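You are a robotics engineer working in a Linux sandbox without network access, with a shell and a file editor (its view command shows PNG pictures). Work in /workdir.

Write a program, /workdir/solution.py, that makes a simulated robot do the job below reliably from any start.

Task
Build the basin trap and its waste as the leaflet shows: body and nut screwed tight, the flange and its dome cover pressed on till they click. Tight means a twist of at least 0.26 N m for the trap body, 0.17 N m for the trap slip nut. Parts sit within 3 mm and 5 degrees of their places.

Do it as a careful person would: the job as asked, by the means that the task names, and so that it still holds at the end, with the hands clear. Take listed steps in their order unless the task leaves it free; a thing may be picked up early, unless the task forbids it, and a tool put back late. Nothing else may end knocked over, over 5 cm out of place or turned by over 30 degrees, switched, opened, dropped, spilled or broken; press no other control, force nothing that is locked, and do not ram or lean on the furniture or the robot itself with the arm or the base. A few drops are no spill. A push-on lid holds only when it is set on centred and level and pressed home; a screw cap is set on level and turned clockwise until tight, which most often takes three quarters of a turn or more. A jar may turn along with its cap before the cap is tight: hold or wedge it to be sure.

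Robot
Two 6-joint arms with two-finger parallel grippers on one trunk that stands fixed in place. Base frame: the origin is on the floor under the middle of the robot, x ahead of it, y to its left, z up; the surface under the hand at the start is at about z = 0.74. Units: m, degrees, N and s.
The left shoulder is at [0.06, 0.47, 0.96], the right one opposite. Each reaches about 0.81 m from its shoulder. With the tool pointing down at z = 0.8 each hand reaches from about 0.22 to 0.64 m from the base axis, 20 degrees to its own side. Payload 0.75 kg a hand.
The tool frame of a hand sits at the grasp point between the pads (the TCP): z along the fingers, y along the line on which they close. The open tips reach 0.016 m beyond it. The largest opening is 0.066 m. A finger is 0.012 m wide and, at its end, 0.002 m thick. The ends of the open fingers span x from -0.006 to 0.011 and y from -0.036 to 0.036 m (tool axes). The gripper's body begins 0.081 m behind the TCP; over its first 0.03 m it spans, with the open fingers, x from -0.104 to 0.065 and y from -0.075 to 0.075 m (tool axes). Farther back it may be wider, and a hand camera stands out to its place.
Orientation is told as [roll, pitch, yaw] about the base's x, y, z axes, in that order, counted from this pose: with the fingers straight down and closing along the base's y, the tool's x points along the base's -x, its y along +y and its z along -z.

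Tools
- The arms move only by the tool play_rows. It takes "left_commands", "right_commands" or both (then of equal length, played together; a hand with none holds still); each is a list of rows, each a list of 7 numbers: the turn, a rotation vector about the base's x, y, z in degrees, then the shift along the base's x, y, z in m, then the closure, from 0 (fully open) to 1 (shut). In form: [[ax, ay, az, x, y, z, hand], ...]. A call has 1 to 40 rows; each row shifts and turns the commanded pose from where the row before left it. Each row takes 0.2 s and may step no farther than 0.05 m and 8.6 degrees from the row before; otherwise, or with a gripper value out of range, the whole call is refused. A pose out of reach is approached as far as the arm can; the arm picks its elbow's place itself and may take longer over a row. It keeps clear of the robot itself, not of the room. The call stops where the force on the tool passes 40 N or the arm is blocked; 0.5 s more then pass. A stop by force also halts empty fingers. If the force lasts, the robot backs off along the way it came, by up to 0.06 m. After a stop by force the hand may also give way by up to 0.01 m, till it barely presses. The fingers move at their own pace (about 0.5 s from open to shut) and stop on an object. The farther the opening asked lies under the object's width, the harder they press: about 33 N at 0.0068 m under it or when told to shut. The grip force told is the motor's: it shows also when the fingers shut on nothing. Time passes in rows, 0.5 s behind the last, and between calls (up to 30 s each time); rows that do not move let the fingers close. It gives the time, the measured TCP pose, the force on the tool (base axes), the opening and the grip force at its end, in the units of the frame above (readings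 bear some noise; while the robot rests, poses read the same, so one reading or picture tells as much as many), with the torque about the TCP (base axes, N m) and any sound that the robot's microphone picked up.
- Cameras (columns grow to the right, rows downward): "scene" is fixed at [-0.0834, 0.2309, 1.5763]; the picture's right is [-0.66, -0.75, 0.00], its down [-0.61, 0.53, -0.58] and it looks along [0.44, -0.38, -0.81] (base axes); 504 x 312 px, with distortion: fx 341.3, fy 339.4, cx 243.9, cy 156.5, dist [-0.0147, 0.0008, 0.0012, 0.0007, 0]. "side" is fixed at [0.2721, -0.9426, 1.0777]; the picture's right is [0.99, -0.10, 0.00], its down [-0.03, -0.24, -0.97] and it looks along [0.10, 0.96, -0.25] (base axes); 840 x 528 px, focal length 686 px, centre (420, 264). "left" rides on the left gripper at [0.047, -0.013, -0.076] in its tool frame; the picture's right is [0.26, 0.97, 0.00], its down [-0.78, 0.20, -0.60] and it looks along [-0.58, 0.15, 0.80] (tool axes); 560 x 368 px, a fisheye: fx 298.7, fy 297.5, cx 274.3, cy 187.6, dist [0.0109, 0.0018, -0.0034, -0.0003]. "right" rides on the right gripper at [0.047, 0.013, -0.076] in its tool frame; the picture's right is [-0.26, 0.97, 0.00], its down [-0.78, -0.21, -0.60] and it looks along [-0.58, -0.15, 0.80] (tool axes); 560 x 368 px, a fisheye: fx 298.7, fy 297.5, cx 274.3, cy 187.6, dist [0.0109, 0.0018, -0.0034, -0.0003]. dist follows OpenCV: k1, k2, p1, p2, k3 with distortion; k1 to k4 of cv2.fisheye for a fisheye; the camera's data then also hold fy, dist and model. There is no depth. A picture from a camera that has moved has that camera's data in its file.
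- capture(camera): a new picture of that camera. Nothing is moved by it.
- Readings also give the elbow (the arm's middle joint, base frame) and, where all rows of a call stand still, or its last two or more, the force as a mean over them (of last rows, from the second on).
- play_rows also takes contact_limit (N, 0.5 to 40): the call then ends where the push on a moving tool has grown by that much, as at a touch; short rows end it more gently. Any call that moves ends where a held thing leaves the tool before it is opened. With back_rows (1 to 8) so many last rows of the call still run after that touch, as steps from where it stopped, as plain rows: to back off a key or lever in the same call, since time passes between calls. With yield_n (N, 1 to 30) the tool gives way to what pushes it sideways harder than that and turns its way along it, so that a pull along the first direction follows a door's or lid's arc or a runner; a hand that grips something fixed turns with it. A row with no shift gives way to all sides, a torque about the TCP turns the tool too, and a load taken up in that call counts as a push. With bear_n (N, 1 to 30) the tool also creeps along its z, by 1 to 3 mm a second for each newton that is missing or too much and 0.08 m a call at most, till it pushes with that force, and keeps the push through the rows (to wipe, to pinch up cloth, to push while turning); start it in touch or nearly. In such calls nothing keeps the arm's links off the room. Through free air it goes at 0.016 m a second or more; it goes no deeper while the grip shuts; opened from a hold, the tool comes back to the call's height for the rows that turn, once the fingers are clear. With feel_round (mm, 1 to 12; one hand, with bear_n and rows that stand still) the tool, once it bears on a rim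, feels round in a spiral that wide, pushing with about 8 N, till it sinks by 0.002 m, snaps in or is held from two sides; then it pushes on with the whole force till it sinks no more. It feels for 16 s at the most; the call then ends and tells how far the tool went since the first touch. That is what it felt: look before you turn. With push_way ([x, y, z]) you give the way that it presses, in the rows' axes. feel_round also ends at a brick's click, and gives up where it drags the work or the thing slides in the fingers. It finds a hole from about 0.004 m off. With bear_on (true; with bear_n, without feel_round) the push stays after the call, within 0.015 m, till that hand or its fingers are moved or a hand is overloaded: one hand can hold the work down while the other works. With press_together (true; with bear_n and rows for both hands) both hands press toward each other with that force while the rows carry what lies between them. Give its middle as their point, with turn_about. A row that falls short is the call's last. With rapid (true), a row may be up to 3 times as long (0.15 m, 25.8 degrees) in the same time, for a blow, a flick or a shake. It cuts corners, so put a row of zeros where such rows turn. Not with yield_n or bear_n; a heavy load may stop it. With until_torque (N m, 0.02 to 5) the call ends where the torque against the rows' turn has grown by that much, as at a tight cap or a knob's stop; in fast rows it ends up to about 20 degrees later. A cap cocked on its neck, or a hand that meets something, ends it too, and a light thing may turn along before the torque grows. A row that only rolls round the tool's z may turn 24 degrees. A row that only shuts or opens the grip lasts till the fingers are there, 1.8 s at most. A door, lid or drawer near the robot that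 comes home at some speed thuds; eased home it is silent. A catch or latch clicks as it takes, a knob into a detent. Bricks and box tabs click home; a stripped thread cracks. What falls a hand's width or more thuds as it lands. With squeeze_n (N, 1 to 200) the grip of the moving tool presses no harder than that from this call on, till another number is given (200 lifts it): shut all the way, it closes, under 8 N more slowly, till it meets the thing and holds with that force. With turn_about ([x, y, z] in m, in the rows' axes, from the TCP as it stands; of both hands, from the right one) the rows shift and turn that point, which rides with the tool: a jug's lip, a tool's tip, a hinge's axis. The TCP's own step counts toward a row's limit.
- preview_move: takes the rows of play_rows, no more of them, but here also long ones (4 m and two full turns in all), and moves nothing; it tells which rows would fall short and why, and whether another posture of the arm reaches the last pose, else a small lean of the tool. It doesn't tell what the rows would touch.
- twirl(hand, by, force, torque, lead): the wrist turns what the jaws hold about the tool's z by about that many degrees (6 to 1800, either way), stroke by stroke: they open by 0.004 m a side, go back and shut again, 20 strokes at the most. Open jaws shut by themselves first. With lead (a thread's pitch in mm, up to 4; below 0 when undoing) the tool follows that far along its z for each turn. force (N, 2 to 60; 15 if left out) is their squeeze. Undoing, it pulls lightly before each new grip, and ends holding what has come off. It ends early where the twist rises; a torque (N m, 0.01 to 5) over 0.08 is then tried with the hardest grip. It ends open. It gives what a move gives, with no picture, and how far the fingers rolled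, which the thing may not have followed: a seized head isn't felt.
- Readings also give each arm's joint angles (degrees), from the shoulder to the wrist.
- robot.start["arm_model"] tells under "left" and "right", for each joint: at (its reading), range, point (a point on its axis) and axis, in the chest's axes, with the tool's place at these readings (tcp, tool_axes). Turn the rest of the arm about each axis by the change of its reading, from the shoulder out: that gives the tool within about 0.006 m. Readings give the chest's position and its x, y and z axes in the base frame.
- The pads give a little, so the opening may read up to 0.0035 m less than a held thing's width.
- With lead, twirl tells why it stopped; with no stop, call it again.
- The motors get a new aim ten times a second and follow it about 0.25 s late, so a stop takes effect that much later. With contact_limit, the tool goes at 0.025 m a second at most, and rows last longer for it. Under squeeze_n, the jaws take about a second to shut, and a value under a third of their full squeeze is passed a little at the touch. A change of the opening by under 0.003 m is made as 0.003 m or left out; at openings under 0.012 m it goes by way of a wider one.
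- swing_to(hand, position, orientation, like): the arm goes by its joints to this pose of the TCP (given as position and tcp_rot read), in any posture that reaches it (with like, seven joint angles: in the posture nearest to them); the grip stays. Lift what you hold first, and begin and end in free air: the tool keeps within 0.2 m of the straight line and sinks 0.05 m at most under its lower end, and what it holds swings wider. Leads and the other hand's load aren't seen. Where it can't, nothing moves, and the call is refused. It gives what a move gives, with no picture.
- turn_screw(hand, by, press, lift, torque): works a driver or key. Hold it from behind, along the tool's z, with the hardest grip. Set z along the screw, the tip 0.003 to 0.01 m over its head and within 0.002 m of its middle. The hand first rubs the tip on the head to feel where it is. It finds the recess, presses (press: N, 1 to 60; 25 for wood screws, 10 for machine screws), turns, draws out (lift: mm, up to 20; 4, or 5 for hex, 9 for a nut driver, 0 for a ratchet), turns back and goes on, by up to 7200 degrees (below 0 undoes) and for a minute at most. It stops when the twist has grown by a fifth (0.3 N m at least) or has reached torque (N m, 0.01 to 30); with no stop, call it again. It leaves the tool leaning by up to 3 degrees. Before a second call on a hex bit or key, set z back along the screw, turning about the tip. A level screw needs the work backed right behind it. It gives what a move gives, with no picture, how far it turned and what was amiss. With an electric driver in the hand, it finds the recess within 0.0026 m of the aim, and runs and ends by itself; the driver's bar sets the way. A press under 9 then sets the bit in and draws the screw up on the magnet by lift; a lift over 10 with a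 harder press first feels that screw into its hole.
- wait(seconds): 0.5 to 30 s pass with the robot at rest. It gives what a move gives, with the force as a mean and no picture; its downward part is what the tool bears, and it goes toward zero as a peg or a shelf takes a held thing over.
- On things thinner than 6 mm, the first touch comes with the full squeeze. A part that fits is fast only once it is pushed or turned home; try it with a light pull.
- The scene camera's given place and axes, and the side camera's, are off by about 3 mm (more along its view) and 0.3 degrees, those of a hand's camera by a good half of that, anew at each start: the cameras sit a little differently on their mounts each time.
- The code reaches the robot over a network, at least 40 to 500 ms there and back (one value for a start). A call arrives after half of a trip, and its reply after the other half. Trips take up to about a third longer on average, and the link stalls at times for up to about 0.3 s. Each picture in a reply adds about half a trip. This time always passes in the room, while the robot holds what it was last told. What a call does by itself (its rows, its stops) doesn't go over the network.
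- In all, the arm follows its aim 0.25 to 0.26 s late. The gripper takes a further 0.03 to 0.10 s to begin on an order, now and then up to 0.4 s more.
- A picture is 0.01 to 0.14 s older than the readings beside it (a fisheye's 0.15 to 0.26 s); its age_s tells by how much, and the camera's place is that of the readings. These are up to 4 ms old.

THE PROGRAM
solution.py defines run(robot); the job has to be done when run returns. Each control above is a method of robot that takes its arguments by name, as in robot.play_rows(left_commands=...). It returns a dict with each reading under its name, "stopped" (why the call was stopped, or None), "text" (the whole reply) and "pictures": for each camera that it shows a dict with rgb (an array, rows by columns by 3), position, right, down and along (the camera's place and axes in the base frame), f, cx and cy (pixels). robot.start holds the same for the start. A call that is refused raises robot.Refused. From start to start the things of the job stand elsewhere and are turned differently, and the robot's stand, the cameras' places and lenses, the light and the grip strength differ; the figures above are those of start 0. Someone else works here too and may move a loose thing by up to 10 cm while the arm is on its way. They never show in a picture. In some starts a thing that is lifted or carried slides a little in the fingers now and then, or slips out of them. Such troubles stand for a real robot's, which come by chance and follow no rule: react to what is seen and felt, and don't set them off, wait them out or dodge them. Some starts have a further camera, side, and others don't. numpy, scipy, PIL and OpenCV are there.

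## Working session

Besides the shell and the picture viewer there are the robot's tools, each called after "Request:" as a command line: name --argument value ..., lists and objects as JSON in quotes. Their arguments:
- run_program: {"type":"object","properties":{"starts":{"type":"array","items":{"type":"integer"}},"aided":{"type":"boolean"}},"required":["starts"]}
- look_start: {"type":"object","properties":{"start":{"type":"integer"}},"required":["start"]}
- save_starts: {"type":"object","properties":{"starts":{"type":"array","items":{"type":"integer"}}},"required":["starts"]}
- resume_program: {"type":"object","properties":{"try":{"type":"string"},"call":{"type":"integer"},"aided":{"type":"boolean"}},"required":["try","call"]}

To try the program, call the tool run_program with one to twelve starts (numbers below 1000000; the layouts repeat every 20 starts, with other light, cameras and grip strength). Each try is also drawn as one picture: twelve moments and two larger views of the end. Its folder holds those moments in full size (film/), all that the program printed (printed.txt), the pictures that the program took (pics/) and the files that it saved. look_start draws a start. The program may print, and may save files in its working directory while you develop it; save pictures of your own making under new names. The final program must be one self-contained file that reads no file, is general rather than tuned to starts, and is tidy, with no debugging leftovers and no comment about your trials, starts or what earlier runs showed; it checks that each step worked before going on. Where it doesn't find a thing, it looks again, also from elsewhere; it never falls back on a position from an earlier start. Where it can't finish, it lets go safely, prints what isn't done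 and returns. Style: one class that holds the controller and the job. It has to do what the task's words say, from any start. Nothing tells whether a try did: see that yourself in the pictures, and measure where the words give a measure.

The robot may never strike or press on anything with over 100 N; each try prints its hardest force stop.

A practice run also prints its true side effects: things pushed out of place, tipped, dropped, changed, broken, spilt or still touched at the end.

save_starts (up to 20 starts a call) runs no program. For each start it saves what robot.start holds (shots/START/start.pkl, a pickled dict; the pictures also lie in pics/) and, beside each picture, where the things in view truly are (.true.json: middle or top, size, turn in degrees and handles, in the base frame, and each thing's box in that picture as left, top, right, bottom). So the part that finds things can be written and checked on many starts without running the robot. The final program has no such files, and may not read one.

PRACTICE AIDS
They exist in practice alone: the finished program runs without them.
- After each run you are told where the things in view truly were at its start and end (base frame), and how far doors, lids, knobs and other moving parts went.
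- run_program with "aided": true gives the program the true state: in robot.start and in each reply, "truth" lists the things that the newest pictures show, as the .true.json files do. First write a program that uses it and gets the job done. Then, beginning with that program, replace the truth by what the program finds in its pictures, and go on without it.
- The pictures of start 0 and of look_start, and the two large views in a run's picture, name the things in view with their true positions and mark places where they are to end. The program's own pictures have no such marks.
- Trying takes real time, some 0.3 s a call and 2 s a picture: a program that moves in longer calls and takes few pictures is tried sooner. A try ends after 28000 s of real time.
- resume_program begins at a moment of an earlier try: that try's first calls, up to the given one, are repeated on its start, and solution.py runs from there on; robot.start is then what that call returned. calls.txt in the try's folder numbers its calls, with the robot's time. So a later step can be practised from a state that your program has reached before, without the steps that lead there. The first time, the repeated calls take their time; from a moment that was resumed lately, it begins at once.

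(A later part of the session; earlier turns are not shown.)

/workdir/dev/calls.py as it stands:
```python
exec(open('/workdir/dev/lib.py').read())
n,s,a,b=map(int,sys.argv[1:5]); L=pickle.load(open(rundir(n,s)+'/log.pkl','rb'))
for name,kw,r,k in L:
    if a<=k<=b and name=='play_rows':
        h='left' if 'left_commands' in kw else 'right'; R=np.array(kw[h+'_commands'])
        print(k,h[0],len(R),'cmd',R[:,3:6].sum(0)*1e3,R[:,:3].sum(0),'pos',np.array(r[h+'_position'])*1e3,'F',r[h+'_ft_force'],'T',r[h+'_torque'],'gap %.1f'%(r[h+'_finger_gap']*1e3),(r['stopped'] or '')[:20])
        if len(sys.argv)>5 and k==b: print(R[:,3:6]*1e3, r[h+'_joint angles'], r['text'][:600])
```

```bash
cd /workdir && cat src/n_planning.py src/o_stock.py
```

```text
    # -------------------------------------------------------------- finding the way

    def other(self, arm):
        return self.arms[arm is self.arms[0]]

    def shoulder(self, arm):
        return carry(base_pose(arm.name, arm.errors), SHOULDER[arm.name])

    def parts_but(self, *but):
        return [part for part in self.parts.values() if not any(part is one for one in but)]

    def cloud(self, arm, q, gap):
        """Points on a hand and its forearm, and the room that each of them needs."""
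        tool = self.tool(arm, q)
        elbow = carry(base_pose(arm.name, arm.errors), elbow_at(arm.name, q))
        forearm = np.linspace(elbow, carry(tool, -Z * HAND_LENGTH), 8)
        return np.vstack([hand_points(tool, gap), forearm]), np.r_[HAND_MARGIN, [0.045] * 8]

    def room(self, points, *but):
        """Distance of points from the table and all that lies on it."""
        centre = points.mean(0)
        span = np.linalg.norm(points - centre, axis=1).max() + 0.12
        near = [part for part in self.parts_but(*but) + self.fixtures
                if np.linalg.norm(part.pose[:3, 3] - centre) < span]
        return np.min([points[:, 2] - floor_under(points) - self.unknown_height,
                       off_leaflet(points, self.leaflet), distance_to(points, near)], 0)

    def margins(self, arm, q, gap, but=(), load=False):
        """The room that each point of a hand, and of its load, has to spare at these joint angles."""
        points, needs = self.cloud(arm, q, gap)
        if load:
            points = np.vstack([points, carry(self.tool(arm, q) @ arm.hold, arm.held.skin)])
            needs = np.r_[needs, np.zeros(len(arm.held.skin))]
        other = self.other(arm)
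        theirs, their_needs = self.cloud(other, other.q, other.gap)
        apart, index = cKDTree(theirs).query(points, distance_upper_bound=0.12)
        apart -= np.r_[their_needs, 0][index] + 0.004
        own = off_platform(carry(inverse(base_pose(arm.name, arm.errors)), points))
        return np.min([self.room(points, arm.held, *but), apart, own], 0) - needs

    def clearance(self, arm, q):
        return self.margins(arm, q, arm.gap, load=bool(arm.held)).min()

    def way_up(self, arm, q, rise):
        """Joint angles that raise the tool, drawing it in as far as the arm's length asks."""
        tool = shifted(self.tool(arm, q), Z * rise)
        wrist = carry(tool, -Z * HAND_LENGTH) - self.shoulder(arm)
        excess = np.linalg.norm(wrist[:2]) - np.sqrt(max(0.598**2 - wrist[2]**2, 0))
        return self.line(arm, q, shifted(tool, -unit(wrist * [1, 1, 0]) * max(excess, 0)), 0.03) if rise else []

    def route(self, arm, goal):
        """The lowest clear path to joint angles; None if there is none."""
        least = min(self.clearance(arm, arm.q), self.clearance(arm, goal))
        need = min(0.015, 0.7 * least - MM, least - MM)
        level = self.tool(arm, goal)[2, 3] - self.tool(arm)[2, 3]
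        choices = [(0, 0)] + [(rise + max(level, 0), rise + max(-level, 0)) for rise in (0, 0.04, 0.09, 0.15, 0.22)]
        for by_home in (False, True):
            for first, last in choices:
                out, back = self.way_up(arm, arm.q, first), self.way_up(arm, goal, last)
                if out is None or back is None:
                    continue
                stops = [[arm.q, *out][-1], *[HOME] * by_home, [goal, *back][-1]]
                over = sum((self.between(arm, a, b) for a, b in zip(stops, stops[1:])), [])
                path = out + over + [goal, *back][::-1][1:]
                if all(self.clearance(arm, q) > need for q in path) and \
                        all(self.clearance(arm, (a + b) / 2) > need for a, b in zip([arm.q, *path], path)):
                    return path
        return None

    def travel(self, arm, goal):
        """Go to joint angles round whatever is in the way."""
        if np.abs(goal - arm.q).max() < 1:
            return
        path = self.route(arm, goal)
        if path is None:
            raise Setback("found no clear way for the %s hand" % arm.name)
        self.steer(arm, path)

    def strain(self, q):
        """How awkward a posture is: near a straight elbow or wrist, or a joint's limit."""
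        spare = np.minimum(q - JOINT_LOW, JOINT_HIGH - q).min()
        return max(50 - q[2], 0) + max(30 - abs(q[4]), 0) + max(12 - spare, 0) + (abs(q[3]) + abs(q[5])) / 40

    def easiest(self, arm, options, gap, rise=0.0, but=(), wound=False):
        """Of some (cost, tool pose), the one that is least awkward and least crowded, with room
        to back off and to rise; None if none is clear. Wound, the wrist can turn far clockwise."""
        ranked, best = [], None
        for cost, tool in options:
            q = self.joints(arm, tool, HOME)
            near = q is not None and [q, *(self.joints(arm, there, q) for there in
                                           (backed(tool, 0.03), shifted(tool, Z * rise)))]
            if near and all(at is not None for at in near):
                cost += max(map(self.strain, near)) + wound * (MIRROR[arm.name] * q[5] + 160) / 4
                ranked.append(SimpleNamespace(cost=cost, arm=arm, tool=tool, near=near))
        for option in sorted(ranked, key=lambda option: option.cost):
            if best and best.cost < option.cost + 0.5 * best.crowding:
                break
            margins = np.concatenate([self.margins(arm, q, gap, but) for q in option.near[:2]])
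            option.crowding = 300 * np.linalg.norm(np.maximum(0.008 - margins, 0))
            option.cost += option.crowding + 3000 * max(0.002 - margins.min(), 0)
            if margins.min() > -MM and (best is None or option.cost < best.cost):
                best = option
        return best

    def viewpoint(self, arm, target, distance, lean, heading, either_way=False):
        """Joint angles from which a hand sees a point, as nearly as may be from that far, at that
        lean and along that heading; None if it can't see the point at all."""
        options, own = [], bearing(target - self.shoulder(arm))
        sight = arm.mount[:3, :3] @ unit(np.array([0, -0.27, 1]))
        for swing, tip, scale in product(range(-90, 91, 15), (-15, 0, 15, 30, 45, 60), (1, 1.2, 1.5, 1.9)):
            axes = tool_axes(own + swing, tip)
            q = self.joints(arm, pose(target - axes @ (arm.mount[:3, 3] + sight * distance * scale), axes), HOME)
            if q is not None:
                askew = abs(wrap(2 * (own + swing - heading)) / 2 if either_way else wrap(own + swing - heading))
                options.append((40 * scale + abs(tip - lean) / 2 + askew / 3 + self.strain(q) / 4, q))
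        others = [part for part in self.parts.values() if distance_to(target[None], [part])[0] > 0.02]
        for _, q in sorted(options, key=lambda option: option[0])[:120]:
            eye = true_camera(arm, arm.errors, q)[:3, 3]
            if not hidden(target[None], eye, others)[0] and self.clearance(arm, q) > 0.018 and self.route(arm, q):
                return q
        return None

    def park(self, arm):
        self.travel(arm, HOME)
        if arm.adrift:
            self.swing(arm, HOME)

    # -------------------------------------------------------------- keeping track of the parts

    def view(self, arm, *wish):
        """Go to a viewpoint and look; a list of that one shot, or of none if there is no such place."""
        q = self.viewpoint(arm, *wish)
        if q is None:
            return []
        self.travel(arm, q)
        return [self.look(arm)]

    def look_round(self, spots):
        """Shots of some spots by both hands, from above the height of anything that lies about."""
        shots, self.unknown_height = [], 0.115
        try:
            for arm in self.arms:
                for point, swing in spots(MIRROR[arm.name]):
                    swing += self.chance.uniform(-25, 25)
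                    shots += self.view(arm, point, 0.27, 10, bearing(point - self.shoulder(arm)) + swing)
                self.park(arm)
        finally:
            self.unknown_height = 0.0
        return shots

    def take_stock(self, shots=()):
        """Find every part anew. Where one is in doubt, look at its likeliest places again."""
        shots = [*shots, *self.look_round(
            lambda side: [(np.array([x, side * y, 0]), side * swing) for x, y, swing in OVERVIEW])]
        if self.stack:
            self.find_stack_anywhere(shots)
        doubts = self.find_loose_parts(shots)
        if doubts:
            shots += self.look_round(lambda side: [(point, swing) for point in doubts for swing in (-45, 45)
                                                   if side * point[1] < 0.1])
            self.find_loose_parts(shots)

    def find_loose_parts(self, shots):
        """Look for each part that is not built in; return the places that are in doubt."""
        hull, vacant = hull_of(shots, self.leaflet)
        self.parts, doubts = {part.name: part for part in self.stack}, []
        for name in ("washer", "ring", "body", "bowl", "nut", "pipe", "basket", "seal", "flange", "dome"):
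            if name in self.parts:
                continue
            part, found = new_part(name), self.parts_but()
            free = vacant & (distance_to(FIELD[:, :, 3].reshape(-1, 3), found).reshape(vacant.shape) > 0.008)
            results = find_part(part, shots, hull, free, found)
            if results and results[0][0] < 0.15:
                doubts.append(carry(results[0][1], Z * part.height / 2))
            if results and results[0][0] > 0.1:
                part.pose, self.parts[name] = results[0][1], part
                self.refit(part, nearest_shots(shots, middle_of(part)), 2)
        return doubts

    def refit(self, part, shots, shift):
        """Fit a loose part anew within some millimetres of its known place; tell whether it is there."""
        others = self.parts_but(part)
        seek(part, shots, others, sliding(part, shift, 8), 22)
        seek(part, shots, others, tumbling(part, 2, 8), 12)
        polish([(part, tumbling(part, 2, 5))], shots, others)
        if stand_level(part):
            seek(part, shots, others, sliding(part, 2, 3), 10)
            polish([(part, play_of(part, [2, 2, 0.5], [0, 0, 3 * (part.name == "body")]))], shots, others)
        return is_seen(part, shots, others)

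    def hold_freedom(self, arm, scale):
        """How a held part may lie in the fingers: a pinched ring droops, any part pivots on the pads."""
        part, tool = arm.held, self.tool(arm)
        pivot = carry(tool, [PAD_MIDDLE, 0, TIP - RECIPES[part.name].depth])
        turns = [6 * scale if part.name in WALL else 1.5, 4 * scale, 3 * (part.name == "body")]
        return play_of(part, [2 * scale, 1, 2 * scale], turns, tool[:3, :3], pivot)

    def check_hold(self, arm, shot):
        """See how the held part lies in the fingers now."""
        part, trials = arm.held, []
        if not grips(arm, part):
            raise Setback("the %s is not in the hand as it should be" % part.name)
        for scale in (1, 2.5, 6):
            part.pose = shot.tool @ arm.hold
            seek(part, [shot], [], self.hold_freedom(arm, scale), int(10 + 8 * scale))
            seek(part, [shot], [], self.hold_freedom(arm, 0.7), 10)
            polish([(part, self.hold_freedom(arm, 0.7))], [shot], [])
            trials.append((agreement(part, [shot], []) - 0.012 * scale, part.pose))
        part.pose = max(trials, key=lambda trial: trial[0])[1]
        arm.hold = inverse(shot.tool) @ part.pose

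    def find_stack(self, shots, shift=3):
        """Fit the stack as one within some millimetres of its known place, as the first shot has it.
        The other shots are made to agree with that."""
        whole, others = joined(self.stack), self.parts_but(*self.stack)
        twist = 6 * ("body" in [part.name for part in self.stack])
        for share in (1, 0.3):
            seek(whole, shots, others, play_of(whole, [shift * share] * 2 + [0], [0, 0, twist * share]), 8 + 2 * shift)
        polish([(whole, play_of(whole, [2, 2, 0], [0, 0, twist / 3]))], shots, others, MM)
        move_along(self.stack, whole.pose)
        return agreement(whole, shots, others)

    def find_stack_anywhere(self, shots):
        """Find the stack, which someone may have moved, and the part of the present step if it is on it."""
        self.stack = [part for part in self.stack if part.name in self.done]
        present = self.parts.get(self.step) or new_part(self.step)
        self.parts = {part.name: part for part in self.stack}
        whole, trials = joined(self.stack), []
        start, spouted = whole.pose, len(self.stack) > 2
        for x, y in product(np.arange(-5, 6) * 0.02, repeat=2):
            whole.pose = shifted(start, [x, y, 0])
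            near = nearest_shots(shots, whole.pose[:3, 3], 4)
            score = seek(whole, near, [], play_of(whole, [11, 11, 0], [0, 0, 0]), 18)
            trials.append((score + 0.02 * (x == y == 0), whole.pose, near))
        _, whole.pose, near = max(trials, key=lambda trial: trial[0])
        seek(whole, near, [], play_of(whole, [3, 3, 0], [0, 0, 20 * spouted]), 18)
        move_along(self.stack, whole.pose)
        if self.find_stack(near) < 0.05:
            raise Setback("the stack is not to be seen")
        if self.step not in self.done:
            self.find_on_stack(present, near)

    def on_axis(self, height):
        """The point at that height on the axis of the part that the present step's part goes onto."""
        base = self.parts[RECIPES[self.step].onto].pose
        return carry(base, Z * (height - base[2, 3]) / base[2, 2])

    def stack_top(self):
        return max(part.pose[2, 3] + part.height for part in self.stack)

    def find_on_stack(self, part, shots):
        """Look for a part along the stack. Count it to the stack if it is there, and tell whether it is."""
        self.stack = [other for other in self.stack if other is not part]
        how, trials, others = RECIPES[part.name], [], self.parts_but(part)
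        rotation = turn(Z * bearing(part.pose[:3, 0]))
        for height in np.arange(how.seat, max(how.meets, how.freed) + 4 * MM, 3 * MM):
            part.pose = pose(self.on_axis(height), rotation)
            seek(part, shots, others, play_of(part, [1.5, 1.5, 2], [4, 4, 15 * (part.name == "body")]), 12)
            polish([(part, tumbling(part, 1, 3))], shots, others)
            trials.append((agreement(part, shots, others), part.pose))
        for _, part.pose in sorted(trials, key=lambda trial: -trial[0])[:4]:
            if is_seen(part, shots, others):
                self.stack.append(part)
                return True
        return False

    def watch(self, arm, height):
        """Have the other hand look at the stack at that height, across this hand's own view."""
        watcher, target = self.other(arm), self.stack[0].pose[:3, 3] + Z * height
        return self.view(watcher, target, 0.16, 50, bearing(self.tool(arm)[:3, 1]), True)

    def inspect(self, arm, part):
        """See with both hands where a part has got to on the stack; return how far it is from home."""
        how = RECIPES[part.name]
        shots = [self.look(arm), *self.watch(arm, how.seat + part.height)]
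        self.stack = [other for other in self.stack if other is not part]
        self.find_stack(shots)
        if not self.find_on_stack(part, shots):
            raise Setback("the %s is not on the stack" % part.name)
        rim = carry(part.pose, circle(12) * part.pieces[0].tubes[0, 1])
        return (rim[:, 2].max() + part.pose[2, 3]) / 2 - how.seat
```

```bash
cd /workdir && cat src/p_handling.py src/e_fitting.py src/z_run.py
```

```text
    # -------------------------------------------------------------- taking and putting

    def plan(self, part, places, most_slant, rise, wound=False):
        """The easiest way to take a part and bring it to one of some (cost, pose); None if there is none."""
        plans, name = [], part.name
        gap, but = opening_for(name), [part] * (name in WALL)
        for arm, slant, side in product(self.arms, range(-most_slant, most_slant + 1, 10),
                                        (-1, 1) if name in WALL else (0,)):
            tools = [part.pose @ grasp(name, around, slant, side) for around in range(0, 360, 15)]
            take = self.easiest(arm, [(25 * abs(tool[2, 1]), tool) for tool in tools if tool[2, 2] < -0.2],
                                gap, 0.02, but)
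            if take:
                take.grasp = inverse(part.pose) @ take.tool
                put = self.easiest(arm, [(cost, place @ take.grasp) for cost, place in places],
                                   gap, rise, [part, *self.stack[:1] * (name in WALL)], wound)
                if put:
                    plans.append((take.cost + put.cost + abs(slant) * (0.6 if name in WALL else 0.2), take))
        return min(plans, key=lambda plan: plan[0])[1] if plans else None

    def pick(self, part, take):
        """Take a part as planned and lift it. Tell whether that was done: the plan may not suit
        the part as it is seen from near."""
        arm, how = take.arm, RECIPES[part.name]
        self.park(self.other(arm))
        hovers = [self.joints(arm, backed(take.tool, distance), take.near[0]) for distance in (0.06, 0.045)]
        self.travel(arm, next(q for q in [*hovers, take.near[1]] if q is not None))
        self.set_grip(arm, FULL_GAP)
        shot = self.look(arm)
        if not self.refit(part, [shot], 7):
            raise Setback("the %s is not where it was" % part.name)
        q = self.joints(arm, part.pose @ take.grasp)
        if q is None or self.margins(arm, q, opening_for(part.name), [part] * (part.name in WALL)).min() < -2 * MM:
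            return False
        tips_clear = min(part.height - how.grip + how.depth + 6 * MM + 0.02 * np.hypot(*take.grasp[:2, 2]), 0.03)
        self.settle(arm, backed(part.pose @ take.grasp, tips_clear), MM, 2)
        if not self.refit(part, [self.look(arm), shot][:1 + (part.pose[2, 2] < 0.999)], 3):
            raise Setback("the %s has been moved" % part.name)
        self.set_grip(arm, opening_for(part.name))
        self.settle(arm, part.pose @ take.grasp, 0.7 * MM, 4)
        self.close_on(arm, part)
        arm.held, arm.hold = part, inverse(self.tool(arm)) @ part.pose
        arm.hold[1, 3] += (inverse(take.grasp) - arm.hold)[1] @ [0, 0, how.grip, 1]
        self.steer(arm, self.way_up(arm, arm.q, 0.025) or [take.near[2]])
        self.check_hold(arm, self.look(arm))
        return True

    def close_on(self, arm, part):
        self.set_grip(arm, 0, RECIPES[part.name].squeeze)
        self.play(arm, [arm.aim] * 3)
        if not grips(arm, part):
            raise Setback("the fingers did not close on the %s as they should" % part.name)

    def let_go(self, arm, gap, distance=0.03):
        """Open the fingers where they are, and draw them back."""
        self.ease(arm)
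        arm.held = None
        self.set_grip(arm, gap)
        self.go(arm, backed(self.tool(arm), distance))

    def bring(self, arm, places, rise, wound=False):
        """Take the held part to that far over the easiest of some (cost, pose); return that pose."""
        part = arm.held
        put = self.easiest(arm, [(cost, place @ inverse(arm.hold)) for cost, place in places],
                           opening_for(part.name), rise, self.stack[:1] * (part.name in WALL), wound)
        if put is None:
            raise Setback("the %s cannot be brought to its place as it is held" % part.name)
        self.travel(arm, put.near[2])
        return put.tool @ arm.hold

    def tool_for(self, arm, foot, axis=Z):
        """The tool's pose that puts the held part's foot at a point, with its axis along a way."""
        rotation = (self.tool(arm) @ arm.hold)[:3, :3]
        return pose(foot, turn_onto(rotation[:, 2], axis) @ rotation) @ inverse(arm.hold)

    def set_down(self, arm, places):
        """Put the held part on the board, in the easiest of some (cost, pose)."""
        part, place = arm.held, self.bring(arm, places, 0.02)
        self.check_hold(arm, self.look(arm))
        goal = self.tool_for(arm, place[:3, 3], place[:3, 2])
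        self.settle(arm, shifted(goal, Z * 0.006), MM, 2)
        self.lower(arm, shifted(goal, -Z * 1.5 * MM), 3)
        self.let_go(arm, opening_for(part.name))
        self.set_grip(arm, FULL_GAP)
        if not self.refit(part, [self.look(arm)], 4):
            raise Setback("the %s did not stay where it was put" % part.name)

    def board_spots(self, margin):
        spots = FIELD[::3, ::3, 0].reshape(-1, 3) * [1, 1, 0]
        return spots[beyond_board(spots) < -margin]

    def reaches(self, spots):
        """How far spots lie from the nearer shoulder and from the farther, as seen from above."""
        return np.sort([np.linalg.norm((spots - self.shoulder(arm))[:, :2], axis=1) for arm in self.arms], 0)

    def off_platform(self, spots):
        return off_platform(carry(inverse(base_pose(HANDS[0], self.arms[0].errors)), spots))

    def free_spots(self, part, radius):
        """A few empty spots of the board, away from the site and within easy reach, as (cost, spot)."""
        spots = self.board_spots(min(radius, 0.03) + 0.008)
        others = self.parts_but(part) + self.fixtures
        room = np.min([distance_to(spots + Z * height, others) for height in (0.003, 0.03)], 0) - radius
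        costs = 300 * np.maximum(self.reaches(spots)[0] - 0.47, 0) + 500 * np.maximum(0.04 - room, 0)
        costs += 500 * np.maximum(0.07 - self.off_platform(spots), 0)
        costs[(room < 0.01) | (np.linalg.norm(spots - self.site, axis=1) < radius + 0.085)] = np.inf
        chosen = []
        while len(chosen) < 5 and costs.min() < np.inf:
            chosen.append((costs.min(), spots[costs.argmin()]))
            costs[np.linalg.norm(spots - chosen[-1][1], axis=1) < 0.05] = np.inf
        return chosen

    def upright_places(self, part):
        radius = np.linalg.norm(part.skin[:, :2], axis=1).max()
        return [(cost, place) for cost, spot in self.free_spots(part, min(radius, 0.04))
                for place in all_round(spot) if self.room(carry(shifted(place, Z * 0.01), part.skin), part).min() > 0.007]

    def lying_places(self, part):
        """Places for a part to lie with its top toward a shoulder, from where it can be stood up."""
        rotation = part.pose[:3, :3]
        if abs(rotation[2, 2]) > 0.5:
            rotation = turn(X * LYING.get(part.name, 90))
        places = []
        for cost, spot in self.free_spots(part, part.height / 2):
            homeward = min((self.shoulder(arm) - spot for arm in self.arms), key=np.linalg.norm)
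            for swing in range(-90, 91, 15):
                yaw = bearing(homeward) - bearing(rotation[:, 2]) + swing
                place = shifted(rested(part, turn(Z * yaw) @ rotation), spot)
                if self.room(carry(shifted(place, Z * 0.01), part.skin), part).min() > 0.005:
                    places.append((cost + abs(swing) / 3, place))
        return places

    def restage(self, part):
        """Stand a part upright on a free spot or, if no hand can, lay it so that one can next time."""
        for places in (self.upright_places(part), self.lying_places(part)):
            take = self.plan(part, places, 120, 0.02)
            if take:
                if self.pick(part, take):
                    self.set_down(take.arm, places)
                return
        raise Setback("no hand can take the %s" % part.name)

    def fetch(self, part, places, rise, wound=False):
        """Take a part so that it can go to one of some places, moving it first if need be; return the arm."""
        for _ in range(6):
            for arm in self.arms:
                self.park(arm)
            take = self.plan(part, places, RECIPES[part.name].slant, rise, wound)
            if take is None:
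                self.restage(part)
            elif self.pick(part, take):
                return take.arm
        raise Setback("found no way to take the %s" % part.name)


# ------------------------------------------------------------------ fitting shapes to pictures

def prepare(shot, *other_hand):
    """Add to a shot the mask of the pixels that no finger covers, and the slopes of its colours."""
    fingers = finger_mask(shot, shot.tool, shot.gap)
    fingers |= (shot.image.max(-1) < 75) & (cv2.dilate(fingers, np.ones((17, 17))) > 0)
    if other_hand:
        fingers |= finger_mask(shot, *other_hand)
    shot.free = 1 - cv2.dilate(fingers, np.ones((7, 7)))
    shot.free[:2] = shot.free[-2:] = shot.free[:, :2] = shot.free[:, -2:] = 0
    shot.slopes = [cv2.Sobel(shot.image, -1, *order) * shot.free[..., None] / 8 for order in ((1, 0), (0, 1))]


def trace(part, shots, others, reach, spacing):
    """Edge strength across each visible edge point of a part, in half pixels up to the reach,
    and the pixels by which the point moves across for a nudge of the part."""
    strengths, motions = [np.zeros((0, 4 * reach + 1))], [np.zeros((0, 6))]
    for shot in shots:
        eye = shot.camera[:3, 3]
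        points, ways = edges_of(part, eye, spacing * np.linalg.norm(eye - part.pose[:3, 3]) / shot.lens.focus[0])
        shown = (sample(shot.free, project(shot, points[None]))[0] > 0) & ~hidden(points, eye, [part, *others])
        if shown.sum() < 8:
            continue
        points, ways = points[shown], ways[shown]
        pixels = project(shot, points)
        moved = (project(shot, points + 1e-4 * np.eye(3)[:, None]) - pixels) / 1e-4
        along = unit(np.einsum("nk,knp->np", ways, moved))
        across = along[:, ::-1] * [-1, 1]
        motion = np.sum(moved * across, -1).T
        motions.append(np.c_[motion, np.radians(np.cross(points - part.pose[:3, 3], motion))])
        probes = pixels[:, None] + np.arange(-reach, reach + 0.1, 0.5)[:, None] * across[:, None]
        by_x, by_y = (sample(slope, probes) for slope in shot.slopes)
        rise, stray = (np.linalg.norm(by_x * way[:, :1, None] + by_y * way[:, 1:, None], axis=-1)
                       for way in (across, along))
        strengths.append(np.maximum(rise - stray, 0))
    return np.vstack(strengths), np.vstack(motions)


def seek(part, shots, others, freedom, reach):
    """Try nudges within the freedom (a matrix of ranges) and take the one that lies on most edges."""
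    strength, motion = trace(part, shots, others, reach, 7)
    if len(strength) < 12:
        return -1.0
    worth = (strength / (strength + 8)).astype(np.float32)
    worth -= cv2.blur(worth, (21, 1))
    worth[:, [0, -1]] = 0
    rng, best = np.random.default_rng(0), np.zeros(freedom.shape[1])
    for scale, count in ((1, 900), (0.3, 300), (0.1, 200)):
        tries = best + scale * rng.uniform(-1, 1, (count, len(best))) * (np.arange(count) > 0)[:, None]
        at = np.clip(np.rint(2 * (reach + tries @ (motion @ freedom).T)), 0, 4 * reach).astype(int)
        scores = worth[np.arange(len(worth)), at].sum(1) / (len(worth) + 30) - 0.01 * np.mean(tries**2, 1)
        best = tries[scores.argmax()]
    part.pose = nudged(part.pose, freedom @ best)
    return scores.max()


def misses(part, shot, others, tolerance):
    """Pixels from a part's edges to the nearest seen ones, the weight of each, and its slopes."""
    strength, motion = trace(part, [shot], others, 4, 3)
    offsets = np.arange(-4, 4.1, 0.5)
    crest = (strength >= np.roll(strength, 1, 1)) & (strength >= np.roll(strength, -1, 1))
    choice = np.argmax(crest * strength / (strength + 15) * np.exp(-(offsets / tolerance)**2 / 4), 1)
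    at, rise = peak(np.where(abs(np.arange(len(offsets)) - choice[:, None]) <= 1, strength, 0))
    miss = at / 2 - 4
    return miss, 0.5 * rise**2 / (rise**2 + 100) / (1 + (miss / tolerance)**2)**2, motion


def polish(fits, shots, others, drift=0.0):
    """Draw the edges of some parts, given as (part, freedom), onto the nearest seen ones.
    The cameras after the first may be out of place by the drift."""
    parts = [part for part, _ in fits]
    starts, cameras = [part.pose for part in parts], [shot.camera for shot in shots]
    sizes = [freedom.shape[1] for _, freedom in fits] + [3] * len(shots)
    slots = np.split(np.arange(sum(sizes)), np.cumsum(sizes)[:-1])
    drifts, amount = drift * np.sign(np.arange(len(shots))), np.zeros(sum(sizes))
    for tolerance in (1.5, 1.0, 0.7, 0.6):
        normal, pull = 4 * np.eye(len(amount)), -4 * amount
        for ((part, freedom), own), (shot, spread, shared) in product(
                zip(fits, slots), zip(shots, drifts, slots[len(fits):])):
            miss, weight, motion = misses(part, shot, [*parts, *others], tolerance)
            slope = np.zeros((len(miss), len(amount)))
            slope[:, own], slope[:, shared] = motion @ freedom, -spread * motion[:, :3]
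            normal += slope.T * weight @ slope
            pull += slope.T * weight @ miss
        amount += np.linalg.solve(normal, pull)
        for (part, freedom), start, own in zip(fits, starts, slots):
            part.pose = nudged(start, freedom @ amount[own])
        for shot, camera, spread, shared in zip(shots, cameras, drifts, slots[len(fits):]):
            shot.camera = shifted(camera, spread * amount[shared])


def play_of(part, shifts, turns, axes=np.eye(3), centre=None):
    """Freedom to shift (mm) along some axes, and to turn about them through a centre."""
    lever = part.pose[:3, 3] - (middle_of(part) if centre is None else centre)
    columns = np.r_[np.c_[axes, np.radians(np.cross(axes.T, lever)).T], np.c_[0 * axes, axes]]
    ranges = np.r_[np.array(shifts) * MM, turns]
    return (columns * ranges)[:, ranges > 0]


def run(robot):
    TrapBuilder(robot).build()
```

```bash
cd /workdir && grep -v stock runs/035_start21/printed.txt | cut -c1-200 | tail -60; cat build.py; cat exp/job.py
```

```text
[417 942s] hold pipe change [0.0, -0.1, 0.0] [0.1 0.  0. ] agree 0.15 gap 31.0
[417 942s] sight: off axis [0.4, -0.5] z 126.8 tilt [-0.1  0.1] base tilt [-0.2 -0.2] stack moved [0.2, 0.6] agree 0.20
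[418 944s]   dipped in 1 off [-0.3, 1.3, -3.4] F [-0.1, 0.3, -0.7]
[430 971s]   lowered: left [-0.2, -0.1, 0.5] in 12 push 0.0 F [-0.5, 0.0, -1.2]
[432 971s] hold pipe change [1.5, -0.0, -0.4] [ 0.1  1.1 -0. ] agree 0.12 gap 31.0
[432 971s] sight: off axis [-0.6, 2.1] z 67.1 tilt [ 0.4 -1.1] base tilt [-0.2 -0.2] stack moved [-0.2, -0.4] agree 0.20
[436 977s] hold pipe change [-0.3, -0.2, 0.5] [ 0.2 -0.1  0. ] agree 0.16 gap 31.0
[436 977s] sight: off axis [0.5, -0.0] z 126.8 tilt [-0.4  0.5] base tilt [-0.2 -0.2] stack moved [-0.1, 0.7] agree 0.21
[439 983s]   dipped in 3 off [0.1, 0.9, -2.7] F [-0.5, 2.2, -1.5]
[448 1004s]   lowered: left [-0.3, 0.4, -0.4] in 9 push 0.0 F [-0.1, 0.6, -1.0]
[450 1004s] hold pipe change [0.7, -0.1, -0.4] [ 0.1  0.4 -0. ] agree 0.13 gap 31.0
[450 1004s] sight: off axis [-0.8, 1.1] z 66.4 tilt [ 0.2 -0.4] base tilt [-0.2 -0.2] stack moved [-0.0, 0.1] agree 0.19
[457 1017s] inspect pipe at [-109.1, 23.5, 66.3] tilt 0.4 (0.206, True) stack moved [-0.3, -0.2] agree 0.14  | true mid [-109.0, 23.0, 118.0] tilt 0 z [66.0, 171.0]
[457 1017s]   proud 0.3
checkpoint 06_washer call 457
[457 1017s] === STEP washer
[459 1030s] SETBACK the arm was stopped: out of reach ['carry_on', 'build_in', 'build_in', 'mount', 'fetch', 'park', 'travel']
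Setback: the arm was stopped: out of reach
checkpoint work2 call 459
[490 1110s] doubts [[-9.4, 257.4, 12.4]] found 9
[495 1138s] doubts [[-103.0, -287.5, 5.1]] found 9
checkpoint 07_washer call 495
[495 1138s] === STEP washer
[495 1138s] plan washer 24 places -> ('left', 'slant 0', 'lean 0', 'cost 5', [30.0, 35.0, 96.0, -0.0, 50.0, 2.0]) cpu 1.3
[498 1153s] refit washer at [-9.3, 225.5, 7.2] tilt 0.0 moved [0.2, -0.1, 0.1] (0.227, True)  | true mid [-10.0, 225.0, 10.0] tilt 0 z [7.0, 14.0]
[501 1159s] refit washer at [-9.4, 225.7, 7.3] tilt 0.0 moved [-0.0, 0.2, 0.1] (0.26, True)  | true mid [-10.0, 225.0, 10.0] tilt 0 z [7.0, 14.0]
[503 1162s]   settled [-0.2, 0.2, 1.1] in 1
[505 1165s] closed gap 4.0
[507 1167s] hold washer change [0.1, 0.4, -2.9] [ 2.5 -2.4 -0. ] agree 0.24 gap 4.0
[507 1167s] SETBACK the washer cannot be brought to its place as it is held ['work', 'carry_on', 'build_in', 'build_in', 'mount', 'bring', 'bring']
Setback: the washer cannot be brought to its place as it is held
checkpoint work3 call 507
[510 1178s] brought to [-124.0, -84.0, 0.0] q [63. 66. 32.  2. 86. 95.]
[511 1178s] hold washer change [-0.0, 0.0, -0.0] [ 0.1 -0.6  0. ] agree 0.22 gap 4.0
[514 1184s]   lowered: left [0.7, -0.4, 4.7] in 1 push 0.0 F [3.4, -6.2, -0.4]
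[514 1184s]   lowered: left [0.0, 0.0, 11.2] in 0 push 0 F [3.4, -6.2, -0.4]
[514 1184s] SETBACK the left hand cannot go straight on ['work', 'work', 'free_hands', 'free_hand', 'lower', 'lower', 'go']
Setback: the left hand cannot go straight on
Traceback (most recent call last):
  File "solution.py", line 1867, in run
    try: experiment(robot)
         ~~~~~~~~~~^^^^^^^
  File "solution.py", line 2086, in experiment
    b = builder(robot, T_); b.resumed = CHECKPOINT is not None and not getattr(b, 'from_work', 0); b.build(); b.say('finished', b.done)
                                                                                                   ~~~~~~~^^
  File "solution.py", line 1804, in build
    return self.work()
           ~~~~~~~~~^^
  File "solution.py", line 2078, in work
    if s.setbacks > MAX_SETBACKS: raise RuntimeError('too many setbacks')
                                  ^^^^^^^^^^^^^^^^^^^^^^^^^^^^^^^^^^^^^^^
RuntimeError: too many setbacks

........................................................................................................................................................................................................
 line 2078, in work
    if s.setbacks > MAX_SETBACKS: raise RuntimeError('too many setbacks')
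                                  ^^^^^^^^^^^^^^^^^^^^^^^^^^^^^^^^^^^^^^^
RuntimeError: too many setbacks

cpu 97.4 calls 515 pictures 111
"""python build.py [exp.py [checkpoint.pkl]] -> solution.py"""
import sys,glob,base64,zlib
src=''.join(open(f).read() for f in sorted(glob.glob('/workdir/src/*.py')) if len(sys.argv)==1 or 'z_run' not in f)
if len(sys.argv)>1:
    ck=repr(base64.b85encode(zlib.compress(open(sys.argv[2],'rb').read()))) if len(sys.argv)>2 else 'None'
    src+=open('/workdir/dev/harness.py').read()+'\nCHECKPOINT = '+ck+'\n'+open('/workdir/exp/proto.py').read()*('X_' in open(sys.argv[1]).read())+open(sys.argv[1]).read()
compile(src,'solution.py','exec'); open('/workdir/solution.py','w').write(src); print(len(src.split('\n')),'lines')
# traced full job
def fmt(v): return np.round(np.asarray(v) * 1e3, 1).tolist()
def where(p): return '%s at %s tilt %.1f' % (p.name, fmt(p.pose[:3, 3]), angle(p.pose[:3, 2], Z))
def truth_of(n):
    t = TRUTH.get(n)
    return ' | true mid %s tilt %s z %s' % (np.round(true_at(n) * 1e3).tolist(), t['tilt'], np.round((np.array(t['foot_top_z']) - .748) * 1e3).tolist()) if t and 'board' in TRUTH else ''
_is_seen = is_seen
def is_seen(part, shots, others):
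    r = _is_seen(part, shots, others); is_seen.last = (round(float(agreement(part, shots, others)), 3), bool(r)); return r
class T_(TrapBuilder):
    tag = ''
    def say(s, *a): print('[%d %.0fs]' % (s.robot.n, s.reply['time']), *a)
    def mark(s):
        for sh in SHOTS[-2:]:
            if s.robot.n - sh.n < 3: sh.drawn = {n: p.pose.copy() for n, p in s.parts.items()}; sh.cam_used = sh.camera
    def snap(s, arm):
        sh = keep(TrapBuilder.snap(s, arm), str(s.step)); sh.n = s.robot.n; sh.drawn = {n: p.pose.copy() for n, p in s.parts.items()}; return sh
    def take_stock(s, *a):
        TrapBuilder.take_stock(s, *a)
        for p in s.parts.values(): s.say('stock', where(p), truth_of(p.name))
    def find_loose_parts(s, shots):
        s.quiet = True; r = TrapBuilder.find_loose_parts(s, shots); s.quiet = False; s.say('doubts', fmt(r), 'found', len(s.parts)); return r
    def build_in(s, name):
        s.tries = getattr(s, 'tries', 0) + 1; checkpoint(s, '%02d_%s' % (s.tries, name)); s.say('=== STEP', name); TrapBuilder.build_in(s, name)
    def choose_site(s):
        r = TrapBuilder.choose_site(s); s.say('site', fmt(r), 'reach', s.reaches(r[None]).ravel(), 'in way', [p.name for p in s.in_the_way(r)]); return r
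    def plan(s, part, places, *a):
        t = time.process_time(); r = TrapBuilder.plan(s, part, places, *a)
        s.say('plan', part.name, len(places), 'places ->', r and (r.arm.name, 'slant %.0f' % angle(r.grasp[:3, 2], -Z), 'lean %.0f' % angle(r.tool[:3, 2], -Z), 'cost %.0f' % r.cost, r.near[0].round().tolist()), 'cpu %.1f' % (time.process_time() - t)); return r
    def refit(s, part, shots, shift):
        T = part.pose; r = TrapBuilder.refit(s, part, shots, shift); s.mark()
        if not getattr(s, 'quiet', 0): s.say('refit', where(part), 'moved', fmt(step_between(T, part.pose)[:3]), is_seen.last, truth_of(part.name))
        return r
    def close_on(s, arm, part):
        try: TrapBuilder.close_on(s, arm, part)
        finally: s.say('closed gap', fmt(arm.gap))
    def check_hold(s, arm, shot):
        H = arm.hold; TrapBuilder.check_hold(s, arm, shot); s.mark(); d = step_between(H, arm.hold)
        s.say('hold', arm.held.name, 'change', fmt(d[:3]), d[3:].round(1), 'agree %.2f' % agreement(arm.held, [shot], []), 'gap', fmt(arm.gap))
    def bring(s, arm, *a):
        r = TrapBuilder.bring(s, arm, *a); s.say('brought to', fmt(r[:3, 3]), 'q', arm.q.round()); return r
    def find_stack(s, shots, *a):
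        T = s.stack[0].pose; r = TrapBuilder.find_stack(s, shots, *a); s.mark(); s.stack_note = 'stack moved %s agree %.2f' % (fmt((s.stack[0].pose - T)[:2, 3]), r); return r
    def sight(s, arm):
        TrapBuilder.sight(s, arm); s.mark(); p = arm.held; b = s.parts[RECIPES[s.step].onto]
        s.say('sight: off axis', fmt(p.pose[:2, 3] - s.on_axis(p.pose[2, 3])[:2]), 'z', fmt(p.pose[2, 3]), 'tilt', np.degrees(p.pose[:2, 2]).round(1), 'base tilt', np.degrees(b.pose[:2, 2]).round(1), s.stack_note)
    def settle(s, arm, goal, within=.0005, tries=5):
        n = s.robot.n; TrapBuilder.settle(s, arm, goal, within, tries)
        if within < .0008: s.say('  settled', fmt(step_between(goal, s.tool(arm))[:3]), 'in', s.robot.n - n)
    def lower(s, arm, goal, most, *a):
        n = s.robot.n; s.pushed = 0
        try: TrapBuilder.lower(s, arm, goal, most, *a)
        finally: s.say('  lowered: left', fmt(step_between(goal, s.tool(arm))[:3]), 'in', s.robot.n - n, 'push', s.pushed, 'F', s.reply[arm.name + '_ft_force'])
    def steer(s, arm, path, free=True, push=np.zeros(3)):
        s.pushed = -push[2]; TrapBuilder.steer(s, arm, path, free, push)
        if hasattr(s, 'turning'): s.turning.append('%d:%.2f/%.1f/z%.1f' % (-push[2], s.reply[arm.name + '_torque'][2], abs(arm.aim[5] - arm.q[5]), s.tool(arm)[2, 3] * 1e3))
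    def stroke(s, arm, part, tw):
        s.turning = []; q = arm.q[5]
        try: return TrapBuilder.stroke(s, arm, part, tw)
        finally: s.say('stroke', arm.name, 'q5 %.0f..%.0f' % (q, arm.q[5]), ' '.join(s.turning)); del s.turning
    def take_hold(s, part, arms):
        r = TrapBuilder.take_hold(s, part, arms); s.mark(); s.say('regrip', where(part), s.stack_note, truth_of(part.name)); return r
    def inspect(s, arm, part):
        try: r = TrapBuilder.inspect(s, arm, part)
        finally: s.mark(); s.say('inspect', where(part), is_seen.last, s.stack_note, truth_of(part.name))
        s.say('  proud', fmt(r)); return r
    def view(s, arm, *w):
        r = TrapBuilder.view(s, arm, *w)
        if not r: s.say('no viewpoint', arm.name, fmt(w[0]))
        return r
    def dip(s, arm, point, target, depth):
        n = s.robot.n; TrapBuilder.dip(s, arm, point, target, depth); s.say('  dipped in', s.robot.n - n, 'off', fmt(carry(s.tool(arm), point) - target), 'F', s.reply[arm.name + '_ft_force'])
    def work(s):
        s.setbacks = getattr(s, 'setbacks', -1) + 1
        if s.setbacks > MAX_SETBACKS: raise RuntimeError('too many setbacks')
        try:
            if s.resumed: s.resumed = False; return s.carry_on()
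            s.from_work = 1; checkpoint(s, 'work%d' % s.setbacks); s.from_work = 0; return TrapBuilder.work(s)
        except Setback as e:
            s.say('SETBACK', e, [f.name for f in traceback.extract_tb(e.__traceback__) if f.name not in ('steer', 'play')][-7:]); raise
MAX_SETBACKS = 3
def experiment(robot):
    b = builder(robot, T_); b.resumed = CHECKPOINT is not None and not getattr(b, 'from_work', 0); b.build(); b.say('finished', b.done)
    print('\n' * 1 + '.' * 1500); b.say('finished', len(b.done), 'setbacks', b.setbacks)
```

```bash
cd /workdir && ls -l --time-style=full-iso runs/035_start20 runs/035_start21 runs/034* | grep -v ck_ | head -50; python dev/calls.py 035 21 456 460 | cut -c1-900
```

```text
runs/034_start21:
total 4588
-rw-r--r-- 1 agent agent    1824 1970-01-01 00:00:00.000000000 +0000 calls.txt
drwxr-xr-x 2 agent agent    4096 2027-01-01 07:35:28.189041046 +0000 film
-rw-r--r-- 1 agent agent 1345537 1970-01-01 00:00:00.000000000 +0000 film.png
-rw-r--r-- 1 agent agent 3225779 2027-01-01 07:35:21.202364458 +0000 log.pkl
drwxr-xr-x 2 agent agent    4096 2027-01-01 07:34:11.820261334 +0000 pics
-rw-r--r-- 1 agent agent    9318 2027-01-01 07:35:21.202364458 +0000 printed.txt
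-rw-r--r-- 1 agent agent       5 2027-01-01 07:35:21.202193188 +0000 shots.pkl
-rw-r--r-- 1 agent agent   92562 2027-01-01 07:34:11.474123164 +0000 solution.py

runs/035_start20:
total 198780
-rw-r--r-- 1 agent agent     12637 1970-01-01 00:00:00.000000000 +0000 calls.txt
drwxr-xr-x 2 agent agent      4096 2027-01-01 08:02:24.917100136 +0000 film
-rw-r--r-- 1 agent agent   1694672 1970-01-01 00:00:00.000000000 +0000 film.png
-rw-r--r-- 1 agent agent  88723242 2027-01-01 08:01:56.077099082 +0000 log.pkl
drwxr-xr-x 2 agent agent     12288 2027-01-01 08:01:29.726621297 +0000 pics
-rw-r--r-- 1 agent agent     19716 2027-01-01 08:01:56.089099082 +0000 printed.txt
-rw-r--r-- 1 agent agent 112305812 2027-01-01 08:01:56.017099080 +0000 shots.pkl
-rw-r--r-- 1 agent agent    111428 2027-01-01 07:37:35.383701700 +0000 solution.py

runs/035_start21:
total 164384
-rw-r--r-- 1 agent agent    11001 1970-01-01 00:00:00.000000000 +0000 calls.txt
drwxr-xr-x 2 agent agent     4096 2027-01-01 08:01:35.849098343 +0000 film
-rw-r--r-- 1 agent agent  1497905 1970-01-01 00:00:00.000000000 +0000 film.png
-rw-r--r-- 1 agent agent 73794957 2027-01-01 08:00:34.553096102 +0000 log.pkl
drwxr-xr-x 2 agent agent    12288 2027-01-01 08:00:25.901095786 +0000 pics
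-rw-r--r-- 1 agent agent    17884 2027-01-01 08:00:34.557096102 +0000 printed.txt
-rw-r--r-- 1 agent agent 92267165 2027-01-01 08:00:34.357096095 +0000 shots.pkl
-rw-r--r-- 1 agent agent   111428 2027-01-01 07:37:34.415992418 +0000 solution.py
456 r 26 cmd [-29.86  -9.71  68.63] [ -0.2   -7.17 -15.68] pos [289.7 -38.3 943.7] F [-0.3, 0.1, -1.8] T [0.02, -0.11, -0.07] gap 53.0 
458 l 23 cmd [ 48.96 364.66 204.43] [ 7.63 12.71 47.36] pos [ 375.9  413.9 1153.6] F [-0.7, 0.3, 1.0] T [0.06, 0.07, 0.02] gap 66.0 
459 r 35 cmd [  79.35 -369.6   191.58] [-30.57  39.17 -22.71] pos [ 373.6 -398.1 1138.3] F [0.8, 0.4, -3.6] T [0.08, -0.13, 0.0] gap 53.0 
460 l 1 cmd [0. 0. 0.] [0. 0. 0.] pos [ 376.1  413.9 1153.4] F [1.0, -0.5, 1.0] T [0.02, 0.14, 0.0] gap 66.0 
```

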